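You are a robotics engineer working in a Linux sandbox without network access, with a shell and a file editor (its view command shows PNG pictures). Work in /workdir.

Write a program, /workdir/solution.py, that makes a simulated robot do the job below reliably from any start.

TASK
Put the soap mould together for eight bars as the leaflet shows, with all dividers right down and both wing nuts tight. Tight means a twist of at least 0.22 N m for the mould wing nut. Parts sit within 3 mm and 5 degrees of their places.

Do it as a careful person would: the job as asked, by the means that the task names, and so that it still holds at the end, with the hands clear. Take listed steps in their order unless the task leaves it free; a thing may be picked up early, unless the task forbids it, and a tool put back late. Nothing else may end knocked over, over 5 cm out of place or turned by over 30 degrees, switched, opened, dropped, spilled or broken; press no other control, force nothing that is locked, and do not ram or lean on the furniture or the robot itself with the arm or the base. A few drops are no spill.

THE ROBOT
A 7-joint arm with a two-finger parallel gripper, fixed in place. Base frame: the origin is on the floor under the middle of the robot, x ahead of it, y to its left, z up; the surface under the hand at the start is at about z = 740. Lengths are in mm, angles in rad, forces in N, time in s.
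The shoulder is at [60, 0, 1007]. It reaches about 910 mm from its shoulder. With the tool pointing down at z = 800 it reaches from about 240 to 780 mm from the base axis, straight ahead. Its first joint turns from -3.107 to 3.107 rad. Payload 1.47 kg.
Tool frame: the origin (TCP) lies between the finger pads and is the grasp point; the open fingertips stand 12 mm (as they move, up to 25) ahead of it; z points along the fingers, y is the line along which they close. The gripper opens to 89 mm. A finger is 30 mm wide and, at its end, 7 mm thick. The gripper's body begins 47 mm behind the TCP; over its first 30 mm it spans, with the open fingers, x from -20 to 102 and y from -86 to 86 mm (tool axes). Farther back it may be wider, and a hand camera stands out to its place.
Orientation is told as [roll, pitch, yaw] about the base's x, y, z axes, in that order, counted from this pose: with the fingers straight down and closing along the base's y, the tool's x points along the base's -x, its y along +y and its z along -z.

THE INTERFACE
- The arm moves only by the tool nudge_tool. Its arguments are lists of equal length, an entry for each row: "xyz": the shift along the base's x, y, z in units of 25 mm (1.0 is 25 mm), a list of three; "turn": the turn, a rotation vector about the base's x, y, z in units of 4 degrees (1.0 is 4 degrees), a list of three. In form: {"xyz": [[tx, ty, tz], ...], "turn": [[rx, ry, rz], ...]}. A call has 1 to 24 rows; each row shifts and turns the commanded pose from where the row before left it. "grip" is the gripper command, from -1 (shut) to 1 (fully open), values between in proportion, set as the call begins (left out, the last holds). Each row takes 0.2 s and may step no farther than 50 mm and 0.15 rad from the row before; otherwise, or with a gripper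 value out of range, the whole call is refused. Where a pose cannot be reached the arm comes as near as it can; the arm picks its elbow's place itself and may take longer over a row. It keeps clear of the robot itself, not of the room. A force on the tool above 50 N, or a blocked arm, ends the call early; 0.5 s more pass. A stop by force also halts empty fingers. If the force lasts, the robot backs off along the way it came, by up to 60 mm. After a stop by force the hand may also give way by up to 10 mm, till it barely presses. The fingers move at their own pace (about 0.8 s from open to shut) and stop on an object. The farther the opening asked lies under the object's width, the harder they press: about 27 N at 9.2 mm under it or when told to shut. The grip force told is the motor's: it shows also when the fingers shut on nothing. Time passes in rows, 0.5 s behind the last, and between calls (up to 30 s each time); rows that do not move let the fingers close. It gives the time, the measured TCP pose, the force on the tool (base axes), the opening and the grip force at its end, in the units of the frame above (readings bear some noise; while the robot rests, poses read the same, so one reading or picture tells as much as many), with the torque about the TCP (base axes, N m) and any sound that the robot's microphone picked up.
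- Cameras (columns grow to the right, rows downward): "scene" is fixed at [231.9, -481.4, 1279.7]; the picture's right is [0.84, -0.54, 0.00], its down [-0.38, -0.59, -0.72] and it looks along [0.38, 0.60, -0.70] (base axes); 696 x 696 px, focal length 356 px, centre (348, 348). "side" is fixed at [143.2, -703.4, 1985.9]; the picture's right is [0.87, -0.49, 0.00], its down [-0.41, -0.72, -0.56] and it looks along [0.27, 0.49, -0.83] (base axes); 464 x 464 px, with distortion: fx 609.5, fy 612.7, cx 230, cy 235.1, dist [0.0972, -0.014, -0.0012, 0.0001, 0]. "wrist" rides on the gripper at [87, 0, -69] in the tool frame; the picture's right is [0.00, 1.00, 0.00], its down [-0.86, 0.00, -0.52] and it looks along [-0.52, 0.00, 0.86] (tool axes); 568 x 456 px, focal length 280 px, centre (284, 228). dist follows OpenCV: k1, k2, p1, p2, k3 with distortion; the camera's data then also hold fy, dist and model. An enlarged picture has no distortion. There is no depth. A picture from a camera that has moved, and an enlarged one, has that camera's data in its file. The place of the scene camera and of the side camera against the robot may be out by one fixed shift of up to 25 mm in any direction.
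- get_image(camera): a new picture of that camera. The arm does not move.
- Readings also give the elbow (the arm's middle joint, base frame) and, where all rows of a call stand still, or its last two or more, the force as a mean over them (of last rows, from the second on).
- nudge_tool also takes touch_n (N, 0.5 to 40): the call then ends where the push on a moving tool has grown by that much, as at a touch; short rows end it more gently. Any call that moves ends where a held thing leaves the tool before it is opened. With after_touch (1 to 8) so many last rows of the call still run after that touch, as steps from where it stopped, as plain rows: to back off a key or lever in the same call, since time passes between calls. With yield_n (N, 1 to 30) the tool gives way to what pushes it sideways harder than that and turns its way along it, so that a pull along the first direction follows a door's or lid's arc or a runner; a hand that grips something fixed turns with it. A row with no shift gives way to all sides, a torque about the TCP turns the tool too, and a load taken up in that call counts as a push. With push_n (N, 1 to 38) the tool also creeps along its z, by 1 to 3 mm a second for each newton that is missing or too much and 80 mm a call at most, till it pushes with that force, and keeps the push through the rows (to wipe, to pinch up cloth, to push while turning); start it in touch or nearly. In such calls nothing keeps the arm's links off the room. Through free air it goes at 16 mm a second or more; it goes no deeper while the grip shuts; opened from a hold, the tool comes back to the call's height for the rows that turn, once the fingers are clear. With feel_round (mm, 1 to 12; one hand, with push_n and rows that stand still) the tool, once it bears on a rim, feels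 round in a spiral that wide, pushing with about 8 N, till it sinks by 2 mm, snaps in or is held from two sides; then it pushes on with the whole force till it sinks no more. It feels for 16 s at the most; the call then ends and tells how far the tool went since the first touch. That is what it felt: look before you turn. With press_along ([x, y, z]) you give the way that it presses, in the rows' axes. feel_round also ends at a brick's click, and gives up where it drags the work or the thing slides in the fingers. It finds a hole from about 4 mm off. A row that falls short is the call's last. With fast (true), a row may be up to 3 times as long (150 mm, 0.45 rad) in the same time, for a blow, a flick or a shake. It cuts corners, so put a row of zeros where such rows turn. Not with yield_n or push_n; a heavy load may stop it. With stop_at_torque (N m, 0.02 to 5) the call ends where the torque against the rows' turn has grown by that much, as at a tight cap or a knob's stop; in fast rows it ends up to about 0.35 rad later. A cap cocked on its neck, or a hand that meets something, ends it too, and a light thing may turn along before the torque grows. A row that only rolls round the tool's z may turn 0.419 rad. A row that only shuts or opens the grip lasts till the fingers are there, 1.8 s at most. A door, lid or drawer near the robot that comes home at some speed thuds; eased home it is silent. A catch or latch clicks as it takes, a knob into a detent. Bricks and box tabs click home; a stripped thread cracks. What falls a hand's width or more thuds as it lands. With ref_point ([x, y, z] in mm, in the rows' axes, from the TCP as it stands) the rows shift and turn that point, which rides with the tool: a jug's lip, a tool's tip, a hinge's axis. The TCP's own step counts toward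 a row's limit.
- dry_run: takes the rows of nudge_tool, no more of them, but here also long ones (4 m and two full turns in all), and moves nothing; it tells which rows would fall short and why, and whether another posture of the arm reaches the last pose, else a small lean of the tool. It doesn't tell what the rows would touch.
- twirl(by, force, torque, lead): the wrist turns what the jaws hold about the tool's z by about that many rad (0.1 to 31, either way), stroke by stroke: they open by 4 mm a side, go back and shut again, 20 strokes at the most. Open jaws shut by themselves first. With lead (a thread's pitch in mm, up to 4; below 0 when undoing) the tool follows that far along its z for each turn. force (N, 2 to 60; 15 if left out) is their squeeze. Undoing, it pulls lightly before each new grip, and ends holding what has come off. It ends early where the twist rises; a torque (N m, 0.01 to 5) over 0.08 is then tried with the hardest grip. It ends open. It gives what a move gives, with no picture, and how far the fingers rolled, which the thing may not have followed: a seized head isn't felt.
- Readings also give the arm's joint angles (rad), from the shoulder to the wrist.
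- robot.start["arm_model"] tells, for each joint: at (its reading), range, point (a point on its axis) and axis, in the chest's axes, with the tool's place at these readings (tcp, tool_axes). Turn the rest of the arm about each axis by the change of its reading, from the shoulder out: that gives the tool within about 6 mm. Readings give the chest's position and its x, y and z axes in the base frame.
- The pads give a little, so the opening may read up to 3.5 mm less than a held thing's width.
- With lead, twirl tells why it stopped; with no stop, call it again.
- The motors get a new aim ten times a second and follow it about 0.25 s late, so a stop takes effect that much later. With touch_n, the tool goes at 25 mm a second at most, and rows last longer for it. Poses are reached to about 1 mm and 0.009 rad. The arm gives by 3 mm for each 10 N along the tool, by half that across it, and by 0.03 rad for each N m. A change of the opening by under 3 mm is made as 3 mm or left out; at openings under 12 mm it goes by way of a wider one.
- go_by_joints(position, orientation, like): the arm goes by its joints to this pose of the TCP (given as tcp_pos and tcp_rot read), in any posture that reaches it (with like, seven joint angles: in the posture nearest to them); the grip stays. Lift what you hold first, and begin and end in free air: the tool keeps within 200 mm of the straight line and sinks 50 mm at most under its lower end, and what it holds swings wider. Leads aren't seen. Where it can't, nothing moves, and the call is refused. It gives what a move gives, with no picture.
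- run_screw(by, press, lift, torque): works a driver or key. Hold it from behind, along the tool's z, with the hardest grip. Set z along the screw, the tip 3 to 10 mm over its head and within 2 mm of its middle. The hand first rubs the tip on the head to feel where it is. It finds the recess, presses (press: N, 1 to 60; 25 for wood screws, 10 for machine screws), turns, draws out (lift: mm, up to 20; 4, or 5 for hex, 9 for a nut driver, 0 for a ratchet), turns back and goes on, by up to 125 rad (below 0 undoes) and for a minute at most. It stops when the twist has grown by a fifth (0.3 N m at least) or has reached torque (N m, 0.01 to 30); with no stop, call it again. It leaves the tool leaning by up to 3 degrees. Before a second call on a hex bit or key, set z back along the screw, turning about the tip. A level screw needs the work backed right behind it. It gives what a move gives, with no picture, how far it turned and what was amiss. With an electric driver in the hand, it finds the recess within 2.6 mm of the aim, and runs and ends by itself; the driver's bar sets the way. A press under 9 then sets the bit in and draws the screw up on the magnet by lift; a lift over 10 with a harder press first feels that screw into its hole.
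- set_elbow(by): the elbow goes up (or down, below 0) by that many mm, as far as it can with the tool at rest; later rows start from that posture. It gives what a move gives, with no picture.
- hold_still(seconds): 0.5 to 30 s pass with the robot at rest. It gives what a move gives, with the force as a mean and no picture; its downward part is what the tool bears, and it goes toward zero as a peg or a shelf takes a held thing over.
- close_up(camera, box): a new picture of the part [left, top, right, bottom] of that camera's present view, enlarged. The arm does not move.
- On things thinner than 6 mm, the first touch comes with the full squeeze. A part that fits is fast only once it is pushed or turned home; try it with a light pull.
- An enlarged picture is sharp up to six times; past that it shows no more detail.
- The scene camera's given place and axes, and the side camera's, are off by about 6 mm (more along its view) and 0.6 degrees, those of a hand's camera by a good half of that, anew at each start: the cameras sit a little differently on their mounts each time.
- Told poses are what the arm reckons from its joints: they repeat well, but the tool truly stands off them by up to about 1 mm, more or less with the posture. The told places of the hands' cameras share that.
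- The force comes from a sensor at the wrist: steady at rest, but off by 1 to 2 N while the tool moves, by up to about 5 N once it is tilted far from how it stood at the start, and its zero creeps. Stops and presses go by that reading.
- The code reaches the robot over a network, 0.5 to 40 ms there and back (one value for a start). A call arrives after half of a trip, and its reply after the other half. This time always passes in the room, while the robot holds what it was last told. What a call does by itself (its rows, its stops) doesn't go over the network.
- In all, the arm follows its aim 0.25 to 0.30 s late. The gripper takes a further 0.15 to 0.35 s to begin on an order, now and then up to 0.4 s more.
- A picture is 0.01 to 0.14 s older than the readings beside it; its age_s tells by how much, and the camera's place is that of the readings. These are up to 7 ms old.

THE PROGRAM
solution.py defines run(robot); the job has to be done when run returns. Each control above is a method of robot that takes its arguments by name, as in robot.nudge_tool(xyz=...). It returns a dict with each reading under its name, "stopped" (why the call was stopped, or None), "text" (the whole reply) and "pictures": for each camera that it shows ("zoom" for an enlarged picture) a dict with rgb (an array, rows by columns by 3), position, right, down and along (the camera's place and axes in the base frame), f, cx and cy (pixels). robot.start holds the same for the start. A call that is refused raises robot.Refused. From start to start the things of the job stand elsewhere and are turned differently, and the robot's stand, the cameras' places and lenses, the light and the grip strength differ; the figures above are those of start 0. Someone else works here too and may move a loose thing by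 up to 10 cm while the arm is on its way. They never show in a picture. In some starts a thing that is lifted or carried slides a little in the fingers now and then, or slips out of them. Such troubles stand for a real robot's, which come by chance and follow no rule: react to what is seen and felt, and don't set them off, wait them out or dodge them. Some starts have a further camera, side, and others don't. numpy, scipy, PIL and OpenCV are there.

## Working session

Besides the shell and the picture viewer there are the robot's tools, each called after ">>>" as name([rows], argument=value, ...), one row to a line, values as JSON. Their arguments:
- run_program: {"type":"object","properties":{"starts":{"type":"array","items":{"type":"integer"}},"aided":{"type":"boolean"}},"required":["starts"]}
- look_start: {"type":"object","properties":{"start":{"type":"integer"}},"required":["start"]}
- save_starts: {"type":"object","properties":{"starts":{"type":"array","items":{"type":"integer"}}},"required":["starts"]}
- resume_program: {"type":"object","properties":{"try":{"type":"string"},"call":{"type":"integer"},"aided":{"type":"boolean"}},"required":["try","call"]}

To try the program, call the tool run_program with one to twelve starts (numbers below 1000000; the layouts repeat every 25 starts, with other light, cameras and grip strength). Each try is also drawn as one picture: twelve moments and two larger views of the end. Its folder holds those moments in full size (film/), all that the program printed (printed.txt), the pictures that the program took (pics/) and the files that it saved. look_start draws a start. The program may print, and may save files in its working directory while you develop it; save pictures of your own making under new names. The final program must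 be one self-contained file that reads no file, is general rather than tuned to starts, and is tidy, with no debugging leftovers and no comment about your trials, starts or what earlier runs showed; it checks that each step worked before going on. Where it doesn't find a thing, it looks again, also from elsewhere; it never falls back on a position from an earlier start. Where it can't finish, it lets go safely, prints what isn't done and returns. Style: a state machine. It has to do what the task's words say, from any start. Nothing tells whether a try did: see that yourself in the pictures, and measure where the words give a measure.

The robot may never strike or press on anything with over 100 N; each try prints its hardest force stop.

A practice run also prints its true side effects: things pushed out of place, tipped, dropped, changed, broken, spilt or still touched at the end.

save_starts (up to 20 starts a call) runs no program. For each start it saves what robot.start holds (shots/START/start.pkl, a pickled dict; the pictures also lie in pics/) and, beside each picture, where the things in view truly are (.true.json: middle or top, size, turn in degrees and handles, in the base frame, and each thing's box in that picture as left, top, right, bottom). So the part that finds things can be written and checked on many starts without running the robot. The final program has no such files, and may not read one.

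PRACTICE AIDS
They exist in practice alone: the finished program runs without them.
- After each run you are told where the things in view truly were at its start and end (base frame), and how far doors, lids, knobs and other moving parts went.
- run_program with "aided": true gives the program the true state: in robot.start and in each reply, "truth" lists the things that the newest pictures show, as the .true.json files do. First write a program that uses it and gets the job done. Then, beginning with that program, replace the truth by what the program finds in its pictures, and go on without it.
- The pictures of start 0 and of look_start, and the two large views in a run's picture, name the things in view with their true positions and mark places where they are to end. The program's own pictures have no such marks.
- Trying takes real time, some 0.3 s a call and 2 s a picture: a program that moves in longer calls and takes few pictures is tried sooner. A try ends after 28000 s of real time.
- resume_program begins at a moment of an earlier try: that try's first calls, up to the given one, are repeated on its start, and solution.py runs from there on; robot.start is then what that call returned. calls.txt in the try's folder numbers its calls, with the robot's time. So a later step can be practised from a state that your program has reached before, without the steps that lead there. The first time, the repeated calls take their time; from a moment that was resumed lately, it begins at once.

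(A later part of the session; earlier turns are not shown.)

View /workdir/tmp/a.png

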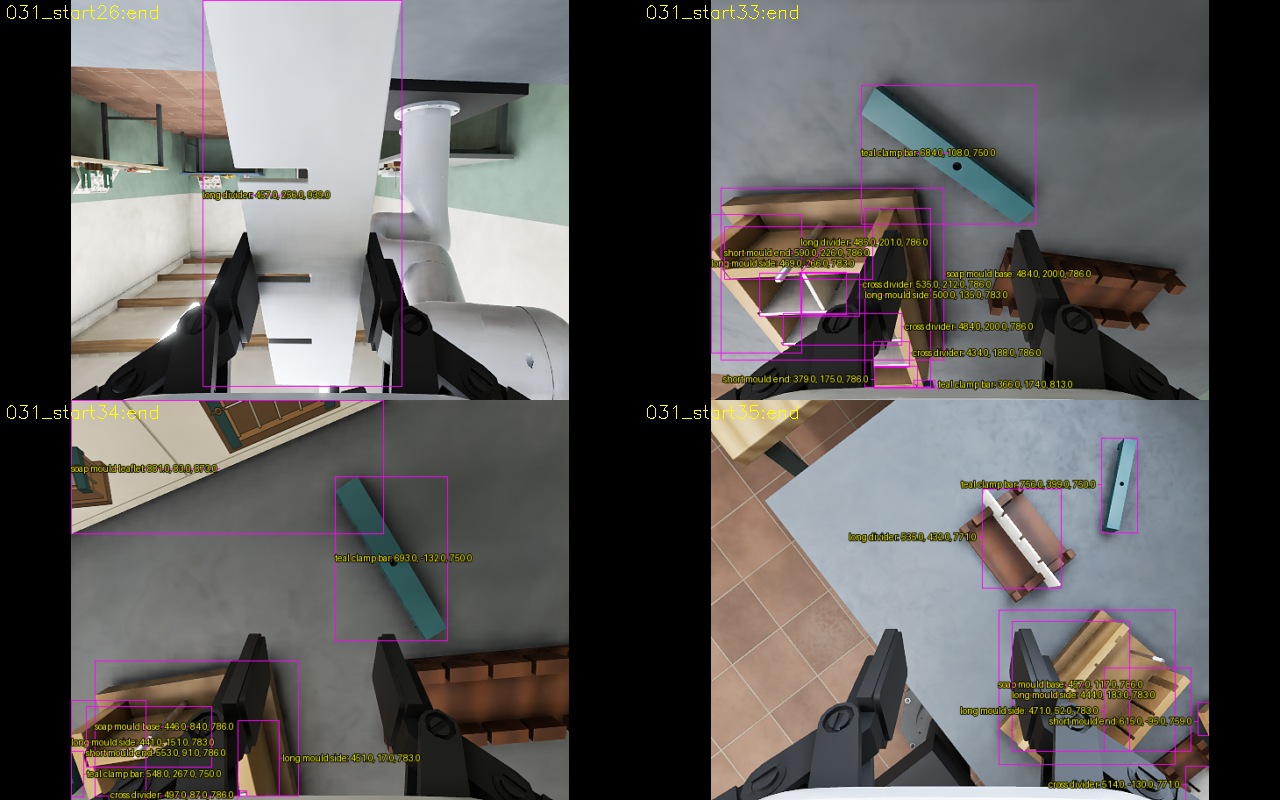

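```bash
cd /workdir && wc -l src/*.py && cat src/f_plan.py
```

```text
   100 src/a_geometry.py
   146 src/b_shapes.py
   284 src/c_fit.py
   176 src/d_find.py
    87 src/d_nut.py
   237 src/e_arm.py
   372 src/f_plan.py
    81 src/f_plan_nut.py
   273 src/g_bench.py
   712 src/h_job.py
  2468 total
# ---------------------------------------------------------------- planning grasps

TABLE = Body(Shape("table", "grey", (30, 30, 30)), pose((0, 0, TABLE_Z)))
TABLE.shape.solids = box(-2000, 2000, -2000, 2000, -100, 0)[None]
REACH_MARGIN = 10.0
STANDOFF = 55.0
STEEPEST_LEAN = 66 * DEG


@dataclass(eq=False)
class Seat:
    """A place in the mould, in the frame of the base; a part meets it `entry` mm before it is home."""
    name: str
    shape: Shape
    pose: np.ndarray
    entry: float
    part: Body = None


def mould_seats():
    """The seats in the order of the leaflet."""
    quarter, bar_top = math.pi / 2, WALL_HEIGHT + BAR_THICKNESS
    return ([Seat("a long side", SIDE, flat_pose(0, y, WALL_HEIGHT, yaw), GROOVE_DEPTH)
             for y, yaw in ((-GROOVE_Y, 0), (GROOVE_Y, math.pi))]
            + [Seat("a short end", END, flat_pose(x, 0, WALL_HEIGHT, yaw), WALL_HEIGHT)
               for x, yaw in ((-END_X, -quarter), (END_X, quarter))]
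            + [Seat("the long divider", LONG_DIVIDER, flat_pose(0, 0, WALL_HEIGHT), WALL_HEIGHT)]
            + [Seat("a cross divider", CROSS_DIVIDER, flat_pose(x, 0, WALL_HEIGHT, quarter), WALL_HEIGHT)
               for x in CROSS_X]
            + [Seat("a clamp bar", BAR, flat_pose(x, 0, bar_top, quarter), STUD_HEIGHT - WALL_HEIGHT)
               for x in (-STUD_X, STUD_X)]
            + [Seat("a wing nut", NUT, flat_pose(x, 0, bar_top), STUD_HEIGHT - bar_top) for x in (-STUD_X, STUD_X)])


def separation(frame, solids, other_frame, other_solids):
    """A lower bound on the distance between two sets of boxes; below zero where they overlap."""
    own, other = frame[:3, :3].T, other_frame[:3, :3].T
    crossed = np.cross(own[:, None], other[None]).reshape(-1, 3)
    axes = np.r_[own, other, unit(crossed[norm(crossed) > 0.05])]
    (middle, half), (other_middle, other_half) = (
        (apply(f, boxes.mean(axis=1)) @ axes.T, (boxes[:, 1] - boxes[:, 0]) / 2 @ np.abs(axes @ f[:3, :3]).T)
        for f, boxes in ((frame, solids), (other_frame, other_solids)))
    return (np.abs(middle[:, None] - other_middle) - half[:, None] - other_half).max(axis=2).min()


def clearance(frame, solids, bodies):
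    return min((separation(frame, solids, body.frame, body.shape.solids) for body in bodies), default=math.inf)


def hand_clearance(tool, opening, bodies):
    return clearance(tool, np.r_[finger_boxes(opening), HAND_BOXES], bodies)


def strain(arm, tool, rise):
    """How awkward it is for the arm to work at each pose, behind it and `rise` mm above it; infinite where it cannot."""
    lean, (bend, twist) = np.arctan2(norm(tool[..., :2, 2]), -tool[..., 2, 2]), arm.wrist(tool)
    spare = np.min([arm.spare_reach(tool), arm.spare_reach(shift(z=rise) @ tool),
                    arm.spare_reach(tool @ shift(z=-STANDOFF)) + 6], axis=0)
    twist = np.abs(twist)
    cost = (np.maximum(30 - spare, 0) / 10 + np.maximum(twist - 2.6, 0) * 12 + 0.1 * twist
            + np.maximum(0.4 - bend, 0) * 12 + np.maximum(lean - 48 * DEG, 0) / (4 * DEG))
    possible = (lean < STEEPEST_LEAN) & (spare > REACH_MARGIN) & (bend > LEAST_BEND) & (twist < MOST_TWIST)
    return np.where(possible, cost, math.inf)[()]


def cheapest(options, surcharge):
    """Of (cost, option) pairs the option that is cheapest once a surcharge, dear to work out, is added."""
    best = math.inf, None
    for cost, option in sorted(options, key=lambda pair: pair[0]):
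        if cost >= best[0]:
            break
        best = min(best, (cost + surcharge(option), option), key=lambda pair: pair[0])
    return best[1]


@dataclass(eq=False)
class Grasp:
    """The tool's pose in the part's frame as the fingers close, and once they have drawn the part square.

    The part is thought of as turned by `symmetry` first. Only some grasps can bring it into a seat.
    """
    closing: np.ndarray
    holding: np.ndarray
    width: float
    play: float
    depth: float
    cost: float
    symmetry: np.ndarray
    for_seating: bool = False

    @property
    def opening(self):
        return self.width + 2 * self.play

    def crowding(self, tool, around):
        """The cost of what is near the hand at this pose of the tool, on its way there and as the fingers close."""
        room = hand_clearance(tool, self.opening, around)
        for back, opening in ((STANDOFF, self.opening), (0, self.width + 1)):
            if room > 1:
                room = min(room, hand_clearance(tool @ shift(z=-back), opening, around))
        return max(0.0, 5 - room) / 2 if room > 1 else math.inf


def grasp_from_above(width, offset, depth, yaw, pitch, roll, play, cost):
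    tip = (offset, 0, 15.5 * abs(math.sin(pitch)) - depth)
    closing, holding = (pose(tip, tool_axes(yaw, pitch, lean)) @ shift(z=-fingertip_reach(width)) for lean in (roll, 0))
    cost += abs(pitch) / (6 * DEG) + abs(roll) / (4 * DEG) + (7 - play) / 2
    return Grasp(closing, holding, width, play, depth, cost, np.eye(4))


@functools.cache
def seating_grasps(shape):
    """Ways to hold a part by its faces so that it can go into the mould with an end or a notch in the camera's view.

    The offsets count away from the camera's side.
    """
    offsets = {SIDE: (0, -25, 25, -50, 50, -75, 75), LONG_DIVIDER: (-20, -35, 0, 25, -60, 50),
               BAR: (0, -20, 20, -40, 40)}.get(shape, (22, 17, 28, 11, -24, -32))
    depths = (11, 16) if shape is BAR else (28, 21)
    rolls = (0, -8, 8, -16, 16) if shape is BAR else (0,)
    grasps = [grasp_from_above(shape.size[1], -offset * math.cos(yaw), depth, yaw, pitch * DEG, roll * DEG, play,
                               0.7 * rank + 3 * (depth != depths[0]))
              for (rank, offset), depth, yaw, pitch, roll, play in itertools.product(
                  enumerate(offsets), depths, (0, math.pi), (0, 8, -8, 16, -16, 24, 32, 40, 48), rolls, (7, 3.5))]
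    return [replace(grasp, symmetry=turn, for_seating=True) for grasp in grasps for turn in symmetries(shape)]


@functools.cache
def shifting_grasps(shape):
    """Ways to hold a part from any of its four long faces, only to set it down in another way; deep ones are best."""
    result = []
    for quarters in range(4):
        stance = turned_over(shape, EX, quarters * math.pi / 2)
        length, width, height = np.abs(stance[:3, :3] @ shape.size)
        top = stance @ shift(*shape.middle + EZ * height / 2)
        if shape is BAR and quarters % 2:
            top, width = shift(z=(width - BAR_THICKNESS) / 2) @ top, BAR_THICKNESS
        depths = (26, 14) if height > 30 else (max(height + 7, 16), height - 1.2, max(height / 2, 7))
        for offset, yaw, pitch, depth, play in itertools.product(
                (0, -0.15, 0.15, -0.3, 0.3), (0, math.pi), (0, -12, 12, -28, 28, -45, 45), depths, (7, 3.5)):
            grasp = grasp_from_above(width, offset * length, depth, yaw, pitch * DEG, 0, play,
                                     abs(offset) * length / 15 + np.interp(depth, (3, 13, 21), (10, 2.5, 0)))
            result.append(replace(grasp, closing=top @ grasp.closing, holding=top @ grasp.holding))
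    return [grasp for grasp in result if separation(grasp.closing, HAND_BOXES, np.eye(4), shape.hull) > 3]


@dataclass(eq=False)
class Plan:
    """Takes the part with this grasp into a seat, or else through some poses to rest."""
    part: Body
    grasp: Grasp
    seat: Seat = None
    rest: list = None
    regrips: int = 0


def table_spots(arm, things):
    """Places within easy reach and not far beyond the racks, which stand well inside the table's edges."""
    sideways = [thing.middle[1] for thing in things if thing.shape in (BASE, LONG_RACK, SHORT_RACK)]
    spots = [np.r_[arm.shoulder[:2] + distance * np.array([math.cos(bearing), math.sin(bearing)]), TABLE_Z]
             for bearing in np.arange(-56, 57, 7) * DEG for distance in (330, 400, 470, 540, 610)]
    return [spot for spot in spots if spot[0] > 340 and min(sideways) - 200 < spot[1] < max(sideways) + 200]


def free_spots(arm, things, count):
    """The places that have the most room round them."""
    relief = Relief(things)
    room = ndimage.distance_transform_edt(relief.heights <= TABLE_Z + 1) * relief.CELL
    return sorted(table_spots(arm, things), key=lambda spot: -room[tuple(relief.cell_of(spot))])[:count]


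def resting(frame, shape, level):
    """The pose raised or lowered until the shape rests on the level."""
    return shift(z=level - apply(frame, corners(shape.bounds))[:, 2].min()) @ frame


def plan_standing(arm, shape, grasp, things):
    """The tool's pose that stands a held board on a free spot near by."""
    around, options = [thing for thing in things if thing is not TABLE], []
    for spot, yaw in itertools.product(free_spots(arm, things, 14), np.arange(12) * math.pi / 6):
        rest = resting(flat_pose(*spot, yaw), shape, TABLE_Z)
        tool, room = rest @ grasp.holding, clearance(rest, shape.solids, around)
        options.append((strain(arm, tool, 100) + max(0.0, 40 - room) / 2 + gap(tool, arm.aim)[0] / 150
                        + abs(arm.heading(tool) - arm.heading(arm.aim)), tool))
    tool = cheapest(options, lambda option: grasp.crowding(option, around))
    if tool is None:
        raise Trouble("there is no room to stand the %s on the table" % shape.name)
    return tool


def propping(shape, slot, width):
    """Poses in which a divider, set into a wide slot, leans more and more until the pegs hold it."""
    half = shape.size[1] / 2
    most = math.atan((width - 1.65 * half) / PEG_HEIGHT)
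    for lean in np.linspace(most / 2, most, 10):
        yield slot @ shift(y=PEG_HEIGHT / 2 * math.tan(lean), z=half * math.sin(lean)) @ spin(EX * lean)


def rests(arm, shape, things):
    """Free ways to leave a part, each with its cost and its poses: upright, on end or flat.

    A divider is too thin to stand, so it is propped in a wide slot of a rack: on end at a row of pegs, or upright.
    """
    quarter, to_middle = math.pi / 2, shift(*-shape.middle)
    attitudes = [(spin(EX * side * quarter), 0) for side in (-1, 1)]
    if shape not in DIVIDERS:
        attitudes += [(spin(EY * side * quarter), 3) for side in (-1, 1)] + [(np.eye(4), 0)]
    others = [thing for thing in things if thing is not TABLE]
    for (rank, spot), (attitude, cost), yaw in itertools.product(
            enumerate(free_spots(arm, things, 10)), attitudes, np.arange(8) * math.pi / 4):
        frame = resting(flat_pose(*spot, arm.bearing(spot) + yaw) @ attitude @ to_middle, shape, TABLE_Z)
        if clearance(frame, shape.bounds[None], others) > 25:
            yield cost + rank / 4, [frame]
    racks = [thing for thing in others if thing.shape in WIDE_SLOTS and shape in DIVIDERS]
    for rack, row, side, lean, edge in itertools.product(racks, (-1, 0, 1), (-1, 1), (0, 2), (0, 2)):
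        x, y, width = WIDE_SLOTS[rack.shape]
        slot = rack.pose @ flat_pose(row * x, side * y, 0, lean * quarter)
        for end in (-1, 1) if row else (0,) * int(shape.size[0] > 2 * x + 30):
            stance = shift(z=shape.size[0 if end else 2] / 2) @ spin(EZ * edge * quarter) @ spin(EY * end * quarter)
            frames = [foot @ stance @ to_middle for foot in propping(shape, slot, width)]
            if min(clearance(frames[k], shape.bounds[None], set(others) - {rack}) for k in (0, -1)) > 12:
                yield 3 + (15 - width) / 2, frames


class Planner:
    """Finds the easiest series of moves that brings a part into a seat, by way of rests where it is taken anew.

    `costs` tells what each grasp costs at each stop: the parts as they lie, then the rests, then the seats.
    What crowds the hand is dear to work out, and is added only for the moves that come into question.
    """
    MOVE_COST = 10.0

    def __init__(self, arm, base, parts, seats, things, grasps, stops=()):
        self.arm, self.parts, self.seats, self.things, self.grasps = arm, parts, seats, things, grasps
        self.rests = [frames for _, frames in stops]
        self.fees = np.r_[[math.inf] * len(parts), [cost + self.MOVE_COST for cost, _ in stops], [0.0] * len(seats)]
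        closing, holding, turns = (np.array([getattr(grasp, name) for grasp in grasps])
                                   for name in ("closing", "holding", "symmetry"))
        self.tools = ([(part.frame, turns @ closing) for part in parts]
                      + [(frames[-1], turned) for turned in [turns @ holding] for frames in self.rests]
                      + [(base.pose @ seat.pose, holding) for seat in seats])
        hands = np.array([np.r_[finger_boxes(grasp.width), HAND_BOXES] for grasp in grasps])
        middles, halves = hands.mean(axis=2), (hands[:, :, 1] - hands[:, :, 0]) / 2
        self.costs = np.full((len(self.tools), len(grasps)), math.inf, np.float32)
        for costs, (frame, held), rise in zip(self.costs, self.tools, [40] * (len(parts) + len(stops))
                                              + [seat.entry + 10 for seat in seats]):
            up = frame[2] @ held
            lowest = up[:, 3] + np.min(dot(middles, up[:, None, :3]) - dot(halves, np.abs(up[:, None, :3])), axis=1)
            open_to = (lowest > TABLE_Z + 1) & (up[:, 2] < -math.cos(STEEPEST_LEAN))
            costs[open_to] = strain(arm, frame @ held[open_to], rise)
        self.costs[-len(seats):, [not grasp.for_seating for grasp in grasps]] = math.inf
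        self.checked = np.zeros(self.costs.shape, bool)

    def shun(self, tools):
        """Makes it dear to take a part with the tool near to one of these poses."""
        for (costs, (frame, held)), tool in itertools.product(zip(self.costs, self.tools[:len(self.parts)]), tools):
            off = inv(tool) @ frame @ held
            costs += 8 * (norm(off[:, :3, 3]) < 12) * (np.abs(off[:, 1, 1]) > 0.9)

    def keep_hold(self):
        """Starts from the last grasp, with which the hand holds the part already."""
        self.costs[0], self.checked[0] = math.inf, True
        self.costs[0, -1] = 0

    def check(self, stop, grasp):
        """Adds the cost of crowding; gives what it has added."""
        if self.checked[stop, grasp]:
            return 0.0
        frame, held = self.tools[stop]
        moved = self.parts if len(self.parts) == 1 else self.parts[stop:stop + 1]
        extra = self.grasps[grasp].crowding(frame @ held[grasp], set(self.things) - {TABLE, *moved})
        self.costs[stop, grasp] += extra
        self.checked[stop, grasp] = True
        return extra

    def series(self):
        """The cheapest moves as far as the costs are known, as (stop, grasp, next stop); empty if there are none."""
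        seated = np.arange(len(self.costs)) >= len(self.costs) - len(self.seats)
        left, own, moves = np.where(seated, 0, math.inf), np.float32([grasp.cost for grasp in self.grasps]), []
        for _ in range(4 if self.rests else 1):
            setting = self.costs + np.float32(left + self.fees)[:, None]
            taking = self.costs + (own + setting.min(axis=0))
            left = np.where(seated, 0, taking.min(axis=1))
        stop = left[:len(self.parts)].argmin()
        while left[stop] < math.inf and not seated[stop]:
            grasp = taking[stop].argmin()
            moves.append((stop, grasp, setting[:, grasp].argmin()))
            stop = moves[-1][2]
        return moves

    def first_move(self):
        """The plan for the first move of the best series, or None."""
        if self.rests:
            for grasp in np.flatnonzero(self.costs[0] < math.inf):
                self.check(0, grasp)
        for _ in range(300 if self.rests else self.costs.size):
            moves = self.series()
            if not moves:
                break
            extra = sum(self.check(stop, grasp) for start, grasp, end in moves for stop in (start, end))
            if extra <= (2 if self.rests else 0):
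                start, grasp, end = moves[0]
                plan = Plan(self.parts[start], self.grasps[grasp])
                if len(moves) > 1:
                    return replace(plan, rest=self.rests[end - len(self.parts)])
                return replace(plan, seat=self.seats[end - len(self.costs)])
        return None


def plan_seating(arm, base, parts, seats, things, shunned=()):
    """The easiest way to bring one of the parts straight into one of the seats, or None."""
    planner = Planner(arm, base, parts, seats, things, seating_grasps(seats[0].shape))
    planner.shun(shunned)
    return planner.first_move()


def plan_shifting(arm, base, part, seats, things, shunned=(), held=None):
    """A way to set the part down so that it can be seated in the end, or None; it may be `held` already."""
    shape, around = part.shape, [thing for thing in things if thing is not part]
    grasps = seating_grasps(shape) + shifting_grasps(shape)
    grasps += [replace(held, symmetry=np.eye(4), for_seating=False)] if held else []
    planner = Planner(arm, base, [part], seats, around, grasps, list(rests(arm, shape, around)))
    planner.costs[0, :len(seating_grasps(shape))] = math.inf
    planner.shun(shunned)
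    if held:
        planner.keep_hold()
    return planner.first_move()


@dataclass(eq=False)
class Slide:
    """Moves a part along a level way, with the shut fingertips pressed on it at this pose of the tool."""
    part: Body
    tool: np.ndarray
    way: np.ndarray


def fingertips_on(spot, axes):
    """The tool's pose at which the shut fingertips, turned by `axes`, come down on the spot."""
    tool = pose(spot - fingertip_reach(0) * axes[:, 2], axes)
    return shift(z=spot[2] - apply(tool, corners(finger_boxes(0)[0]))[:, 2].min()) @ tool


def plan_sliding(arm, part, things):
    """The slide that gives the part the most room for the fingers, or None."""
    around, spots = [thing for thing in things if thing not in (part, TABLE)], np.array(table_spots(arm, things))
    points = apply(part.frame, np.concatenate(NUT_PIECES) if part.shape is NUT else skin(part.shape.bounds[None], 8))
    top = np.r_[part.middle[:2], points[norm((points - part.middle)[:, :2]) < 16, 2].max()]
    relief = Relief(around)
    room = ndimage.distance_transform_edt(relief.heights < points[:, 2].min() + 6) * relief.CELL

    def awkwardness(tool):
        return strain(arm, tool, 30) if hand_clearance(tool, 0, around) > 1 else math.inf

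    def buried(way):
        return np.sum(relief.under(points + way) > points[:, 2] + 4)

    tools = [(abs(aside) / 4 + abs(pitch) / 10 + awkwardness(tool), tool) for heading, pitch, aside in itertools.product(
        np.arange(-150, 151, 30) * DEG, (0, -20, 20, 40), (0, -9, 9))
        for axes in [tool_axes(arm.bearing(top) + heading, pitch * DEG)]
        for tool in [fingertips_on(top + aside * unit(axes[:, 0] * (1, 1, 0)), axes)]]
    options = []
    for distance, angle in itertools.product((12, 25, 45, 70, 110), np.arange(16) * math.pi / 8):
        way = distance * rot(EZ * angle)[:, 0]
        if max(buried(way * share) for share in np.linspace(0.1, 1, 10)) <= buried(0):
            gaps = np.minimum(room[tuple(relief.cell_of(points + way).T)], 30)
            outside = max(0.0, norm((spots - top - way)[:, :2]).min() - 45)
            options += [(cost + distance / 12 + outside / 2 - gaps.min() - gaps.mean(), Slide(part, tool, way))
                        for cost, tool in sorted(tools, key=lambda pair: pair[0])[:10]]
    return cheapest(options, lambda slide: max(awkwardness(shift(*slide.way * share) @ slide.tool) for share in (0.5, 1)))
```

```bash
cd /workdir && cat src/e_arm.py
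```

```text
# ---------------------------------------------------------------- the arm

DOWN = np.diag([-1.0, 1.0, -1.0])
FULL_OPENING = 88.8
CAMERA_TILT = 31.1 * DEG
LEAST_BEND, MOST_TWIST = 0.15, 2.95


def tool_axes(yaw, pitch=0.0, roll=0.0):
    """Fingers down with the camera's side towards `yaw`; a positive pitch swings the fingertips that way."""
    return rot(EZ * (yaw + math.pi)) @ DOWN @ rot(EY * pitch) @ rot(EX * roll)


class Trouble(Exception):
    """A step did not go as planned."""


class Arm:
    """Moves the tool along rows and keeps the newest readings."""

    def __init__(self, robot):
        self.robot = robot
        self.holding = False
        self.read(robot.start)
        self.aim = self.tool.copy()
        model = robot.start["arm_model"]
        chest = np.array(robot.start["chest position"], float)
        self.zero, self.limits = np.array(model["at"]), np.array(model["range"])
        self.pivots, self.hinges = np.array(model["point"]) + chest, unit(model["axis"])
        self.zero_tool = pose(np.array(model["tcp"]) + chest,
                              Rotation.from_matrix(np.array(model["tool_axes"]).T).as_matrix())
        self.shoulder, elbow, wrist = self.pivots[[1, 3, 5]]
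        self.upper_arm, self.forearm = norm(elbow - self.shoulder), norm(wrist - elbow)
        self.forearm_kink = math.acos(abs(unit(wrist - elbow) @ self.hinges[4]))
        in_tool = apply(inv(self.zero_tool), wrist)
        self.wrist_back, self.wrist_aside = -in_tool[2], norm(in_tool[:2])

    def read(self, reply):
        self.tool = pose(reply["tcp_pos"], Rotation.from_euler("xyz", reply["tcp_rot"]).as_matrix() @ DOWN)
        self.opening, self.joints = reply["opening"], np.array(reply["joint angles"])
        self.force, self.torque = np.array(reply["force"]), np.array(reply["wrist_torque"])
        self.text, self.stopped = reply["text"], reply["stopped"]

    # -- what the arm can do; these take one pose or a stack of poses

    def spare_reach(self, tool):
        """By how much the arm is short of being stretched, or of being folded up, at this pose."""
        fingers = tool[..., :3, 2]
        to_wrist = tool[..., :3, 3] - self.wrist_back * fingers - self.shoulder
        stretch = np.hypot(dot(to_wrist, fingers), norm(np.cross(to_wrist, fingers)) - self.wrist_aside)
        to_camera = tool[..., :2, :] @ np.r_[HAND_BOXES[4].mean(axis=0), 1] - self.shoulder[:2]
        return np.min([self.upper_arm + self.forearm - stretch, stretch - 140, norm(to_wrist[..., :2]) - 160,
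                       norm(to_camera) - 150], axis=0)

    def bearing(self, point):
        return np.arctan2(point[..., 1] - self.shoulder[1], point[..., 0] - self.shoulder[0])

    def heading(self, tool):
        """The hand's turn against the arm: 0 with the camera on the outer side; the wrist cannot pass pi."""
        yaw = np.arctan2(tool[..., 1, 0] + tool[..., 0, 1], tool[..., 0, 0] - tool[..., 1, 1])
        return wrap(yaw - self.bearing(tool[..., :3, 3]))

    def wrist(self, tool):
        """With the elbow up: how far the wrist is from straightening or bending back, and its last joint's turn."""
        across, closing, fingers, place = np.moveaxis(tool[..., :3, :], -1, 0)
        to_wrist = place - self.wrist_back * fingers - self.shoulder
        out = unit(to_wrist * (1, 1, 0))
        to_wrist = to_wrist - self.wrist_aside * unit(out - dot(out, fingers)[..., None] * fingers)
        out, distance = unit(to_wrist * (1, 1, 0)), norm(to_wrist)
        cosine = (self.forearm ** 2 + distance ** 2 - self.upper_arm ** 2) / (2 * self.forearm * distance)
        slope = np.arcsin(to_wrist[..., 2] / distance) - np.arccos(np.clip(cosine, -1, 1)) - self.forearm_kink
        forearm, under = (np.cos(angle)[..., None] * out + np.sin(angle)[..., None] * EZ
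                          for angle in (slope, slope - math.pi / 2))
        heading, twist = self.heading(tool), np.arctan2(dot(forearm, closing), dot(forearm, across))
        return dot(fingers, under) + 0.8 * np.abs(dot(fingers, np.cross(EZ, out))), heading + wrap(twist - heading)

    def forward(self, joints):
        frame, pivots, hinges = np.eye(4), [], []
        for pivot, hinge, angle in zip(self.pivots, self.hinges, joints - self.zero):
            pivots.append(apply(frame, pivot))
            hinges.append(frame[:3, :3] @ hinge)
            frame = frame @ shift(*pivot) @ spin(hinge * angle) @ shift(*-pivot)
        return frame @ self.zero_tool, np.array(pivots), np.array(hinges)

    def easy_posture(self, tool):
        """Joint angles for the pose, with the elbow up over the line from shoulder to hand."""
        joints = np.array([self.bearing(tool[:3, 3]), 0.1, 0, 1.9, 0, 1.2, -self.heading(tool)])
        freedom = np.array([1, 1, 0.15, 1, 1, 1, 1])
        for _ in range(60):
            reached, pivots, hinges = self.forward(joints)
            error = np.r_[tool[:3, 3] - reached[:3, 3], 300 * rot_vector(tool[:3, :3] @ reached[:3, :3].T)]
            if norm(error) < 0.5:
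                break
            slope = np.r_[np.cross(hinges, reached[:3, 3] - pivots).T, 300 * hinges.T] * freedom
            step = freedom * (slope.T @ np.linalg.solve(slope @ slope.T + 50 * np.eye(6), error))
            joints = np.clip(joints + step * min(1, 0.4 / np.abs(step).max()), *self.limits.T)
        return joints

    # -- moving

    @staticmethod
    def rows(start, poses):
        """The steps from pose to pose. The robot rounds each shift to 0.1 mm, so the poses are put on that grid."""
        frames = np.array([start] + poses)
        turns = rot_vector(frames[1:, :3, :3] @ np.swapaxes(frames[:-1, :3, :3], 1, 2))
        return {"xyz": (np.diff(frames[:, :3, 3].round(1), axis=0) / 25).tolist(), "turn": (turns / (4 * DEG)).tolist()}

    def follow(self, poses, **options):
        """Sends one row for each pose. Gives False where the way was ended early."""
        for first in range(0, len(poses), 24):
            start, part = self.aim, poses[first:first + 24]
            self.read(self.robot.nudge_tool(**self.rows(start, part), **options))
            self.aim = part[-1].copy()
            distance, angle = gap(self.aim, self.tool)
            if "out of reach" in self.text and (distance > 2.5 or angle > 0.03):
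                self.aim = self.tool.copy()
                raise Trouble("the arm falls short of a pose")
            if self.stopped and "on the row's line" in self.stopped:
                on_way = [blend(a, b, s) for a, b in zip([start] + part, part) for s in np.linspace(0, 1, 21)]
                self.aim = min(on_way, key=lambda frame: norm(gap(frame, self.tool) * np.array((1, 10))))
            elif self.stopped:
                self.aim = self.tool.copy()
            if self.holding and (self.opening < 1.2 or "left the tool" in (self.stopped or "")):
                self.holding = False
                raise Trouble("the part has left the fingers")
            if self.stopped:
                return False
        return True

    def between(self, start, target, step=40.0, turn=0.12):
        distance, angle = gap(start, target)
        count = max(1, math.ceil(max(distance / step, angle / turn)))
        return [blend(start, target, (k + 1) / count) for k in range(count)]

    def line(self, *targets, step=40.0, turn=0.12, **options):
        poses = []
        for start, target in zip((self.aim,) + targets, targets):
            poses += self.between(start, target, step, turn)
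        return self.follow(poses, **options)

    def polar(self, tool):
        """Bearing, distance and height of a pose, the hand's heading and its lean."""
        bearing, heading = self.bearing(tool[:3, 3]), self.heading(tool)
        lean = rot_vector(tool_axes(bearing + heading).T @ tool[:3, :3])
        return np.r_[bearing, norm(tool[:2, 3] - self.shoulder[:2]), tool[2, 3], heading, lean]

    def from_polar(self, values):
        bearing, distance, height, heading = values[:4]
        position = self.shoulder[:2] + distance * np.array([math.cos(bearing), math.sin(bearing)])
        return pose(np.r_[position, height], tool_axes(bearing + heading) @ rot(values[4:]))

    def eased(self, values, spare=8):
        """The pose of these polar values, drawn in and leaning less as far as the arm's reach and its wrist ask."""
        values = values.copy()
        for _ in range(100):
            tool = self.from_polar(values)
            bend, twist = self.wrist(tool)
            if self.spare_reach(tool) < spare:
                values[1] += math.copysign(2, 500 - values[1])
            elif (bend < LEAST_BEND or abs(twist) > MOST_TWIST) and norm(values[4:]) > 0.02:
                values[4:] *= 0.95
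            else:
                break
        return tool

    def route(self, target, height, distances):
        """A way up to the height, round the shoulder within these distances, and out again to over the target."""
        first, last = self.polar(self.aim), self.polar(target)
        first[2], last[2] = max(first[2], height), max(last[2], height)
        stations = [first, last]
        if abs(first[0] - last[0]) > 0.15 or abs(first[3] - last[3]) > 0.3:
            stations[1:1] = first.copy(), last.copy()
            for station in stations[1:3]:
                station[1] = np.clip(station[1], *distances)
        way = [first]
        for start, stop in zip(stations, stations[1:]):
            count = math.ceil(np.max(np.abs(stop - start) / (0.07, 40, 40, 0.12, 0.1, 0.1, 0.1)))
            way += [start + (stop - start) * (k + 1) / count for k in range(count)]
        return [self.eased(values) for values in way]

    def travel(self, way, target):
        if not self.line(*way, step=48, turn=0.145):
            raise Trouble("the way was blocked: " + self.stopped)
        if abs(self.joints[2]) > 0.3 and target[2, 2] < -0.8:
            self.read(self.robot.set_elbow(by=100))
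            self.aim = self.tool.copy()
        if not self.line(target, step=20):
            raise Trouble("the way down was blocked: " + self.stopped)
        if 0.9 < gap(self.aim, self.tool)[0] < 5:
            self.aim[:3, 3] += 0.6 * (self.tool - self.aim)[:3, 3]
            self.line(target)

    def settle(self, target, tolerance=0.4):
        """Goes to the pose and takes out what the readings show to be left over, sideways."""
        aim = target
        for _ in range(3):
            self.line(aim)
            error = target[:3, 3] - self.tool[:3, 3]
            if norm(error[:2]) < tolerance:
                break
            aim = shift(*np.clip(0.6 * error, -0.5, 0.5)) @ aim

    def lower(self, depth, force, step=1.0):
        """Goes straight down until it touches with this force; tells whether it did."""
        return not self.line(shift(z=-depth) @ self.aim, step=step, touch_n=force)

    def press(self):
        """Bears down on what it has just touched; gives the height at which that holds it."""
        self.line(shift(z=-2) @ self.aim, step=1)
        return self.tool[2, 3]

    def unwind(self, bearing):
        """Rises and goes by the joints into the easy posture at this bearing."""
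        self.read(self.robot.nudge_tool(**self.rows(self.aim, self.between(
            self.aim, shift(z=max(0.0, 1060 - self.aim[2, 3])) @ self.aim))))
        target = self.from_polar(np.array([bearing, 420, 1080, 0, 0, 0, 0]))
        orientation = Rotation.from_matrix(target[:3, :3] @ DOWN).as_euler("xyz")
        self.aim = self.tool.copy()
        self.read(self.robot.go_by_joints(position=target[:3, 3].tolist(), orientation=orientation.tolist(),
                                          like=self.easy_posture(target).tolist()))
        self.aim = self.tool.copy() if self.stopped else target

    def grip(self, opening):
        self.follow([self.aim], grip=float(np.clip(2 * opening / FULL_OPENING - 1, -1, 1)))

    def rest(self, seconds=0.5):
        self.read(self.robot.hold_still(seconds=seconds))

    def look(self, window=None):
        """A picture of the wrist camera, or an enlarged one of a window of it."""
        if window is None:
            picture = self.robot.get_image(camera="wrist")["pictures"]["wrist"]
        else:
            picture = self.robot.close_up(camera="wrist", box=[int(edge) for edge in window])["pictures"]["zoom"]
        return View(picture, self.tool.copy(), self.opening)
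```

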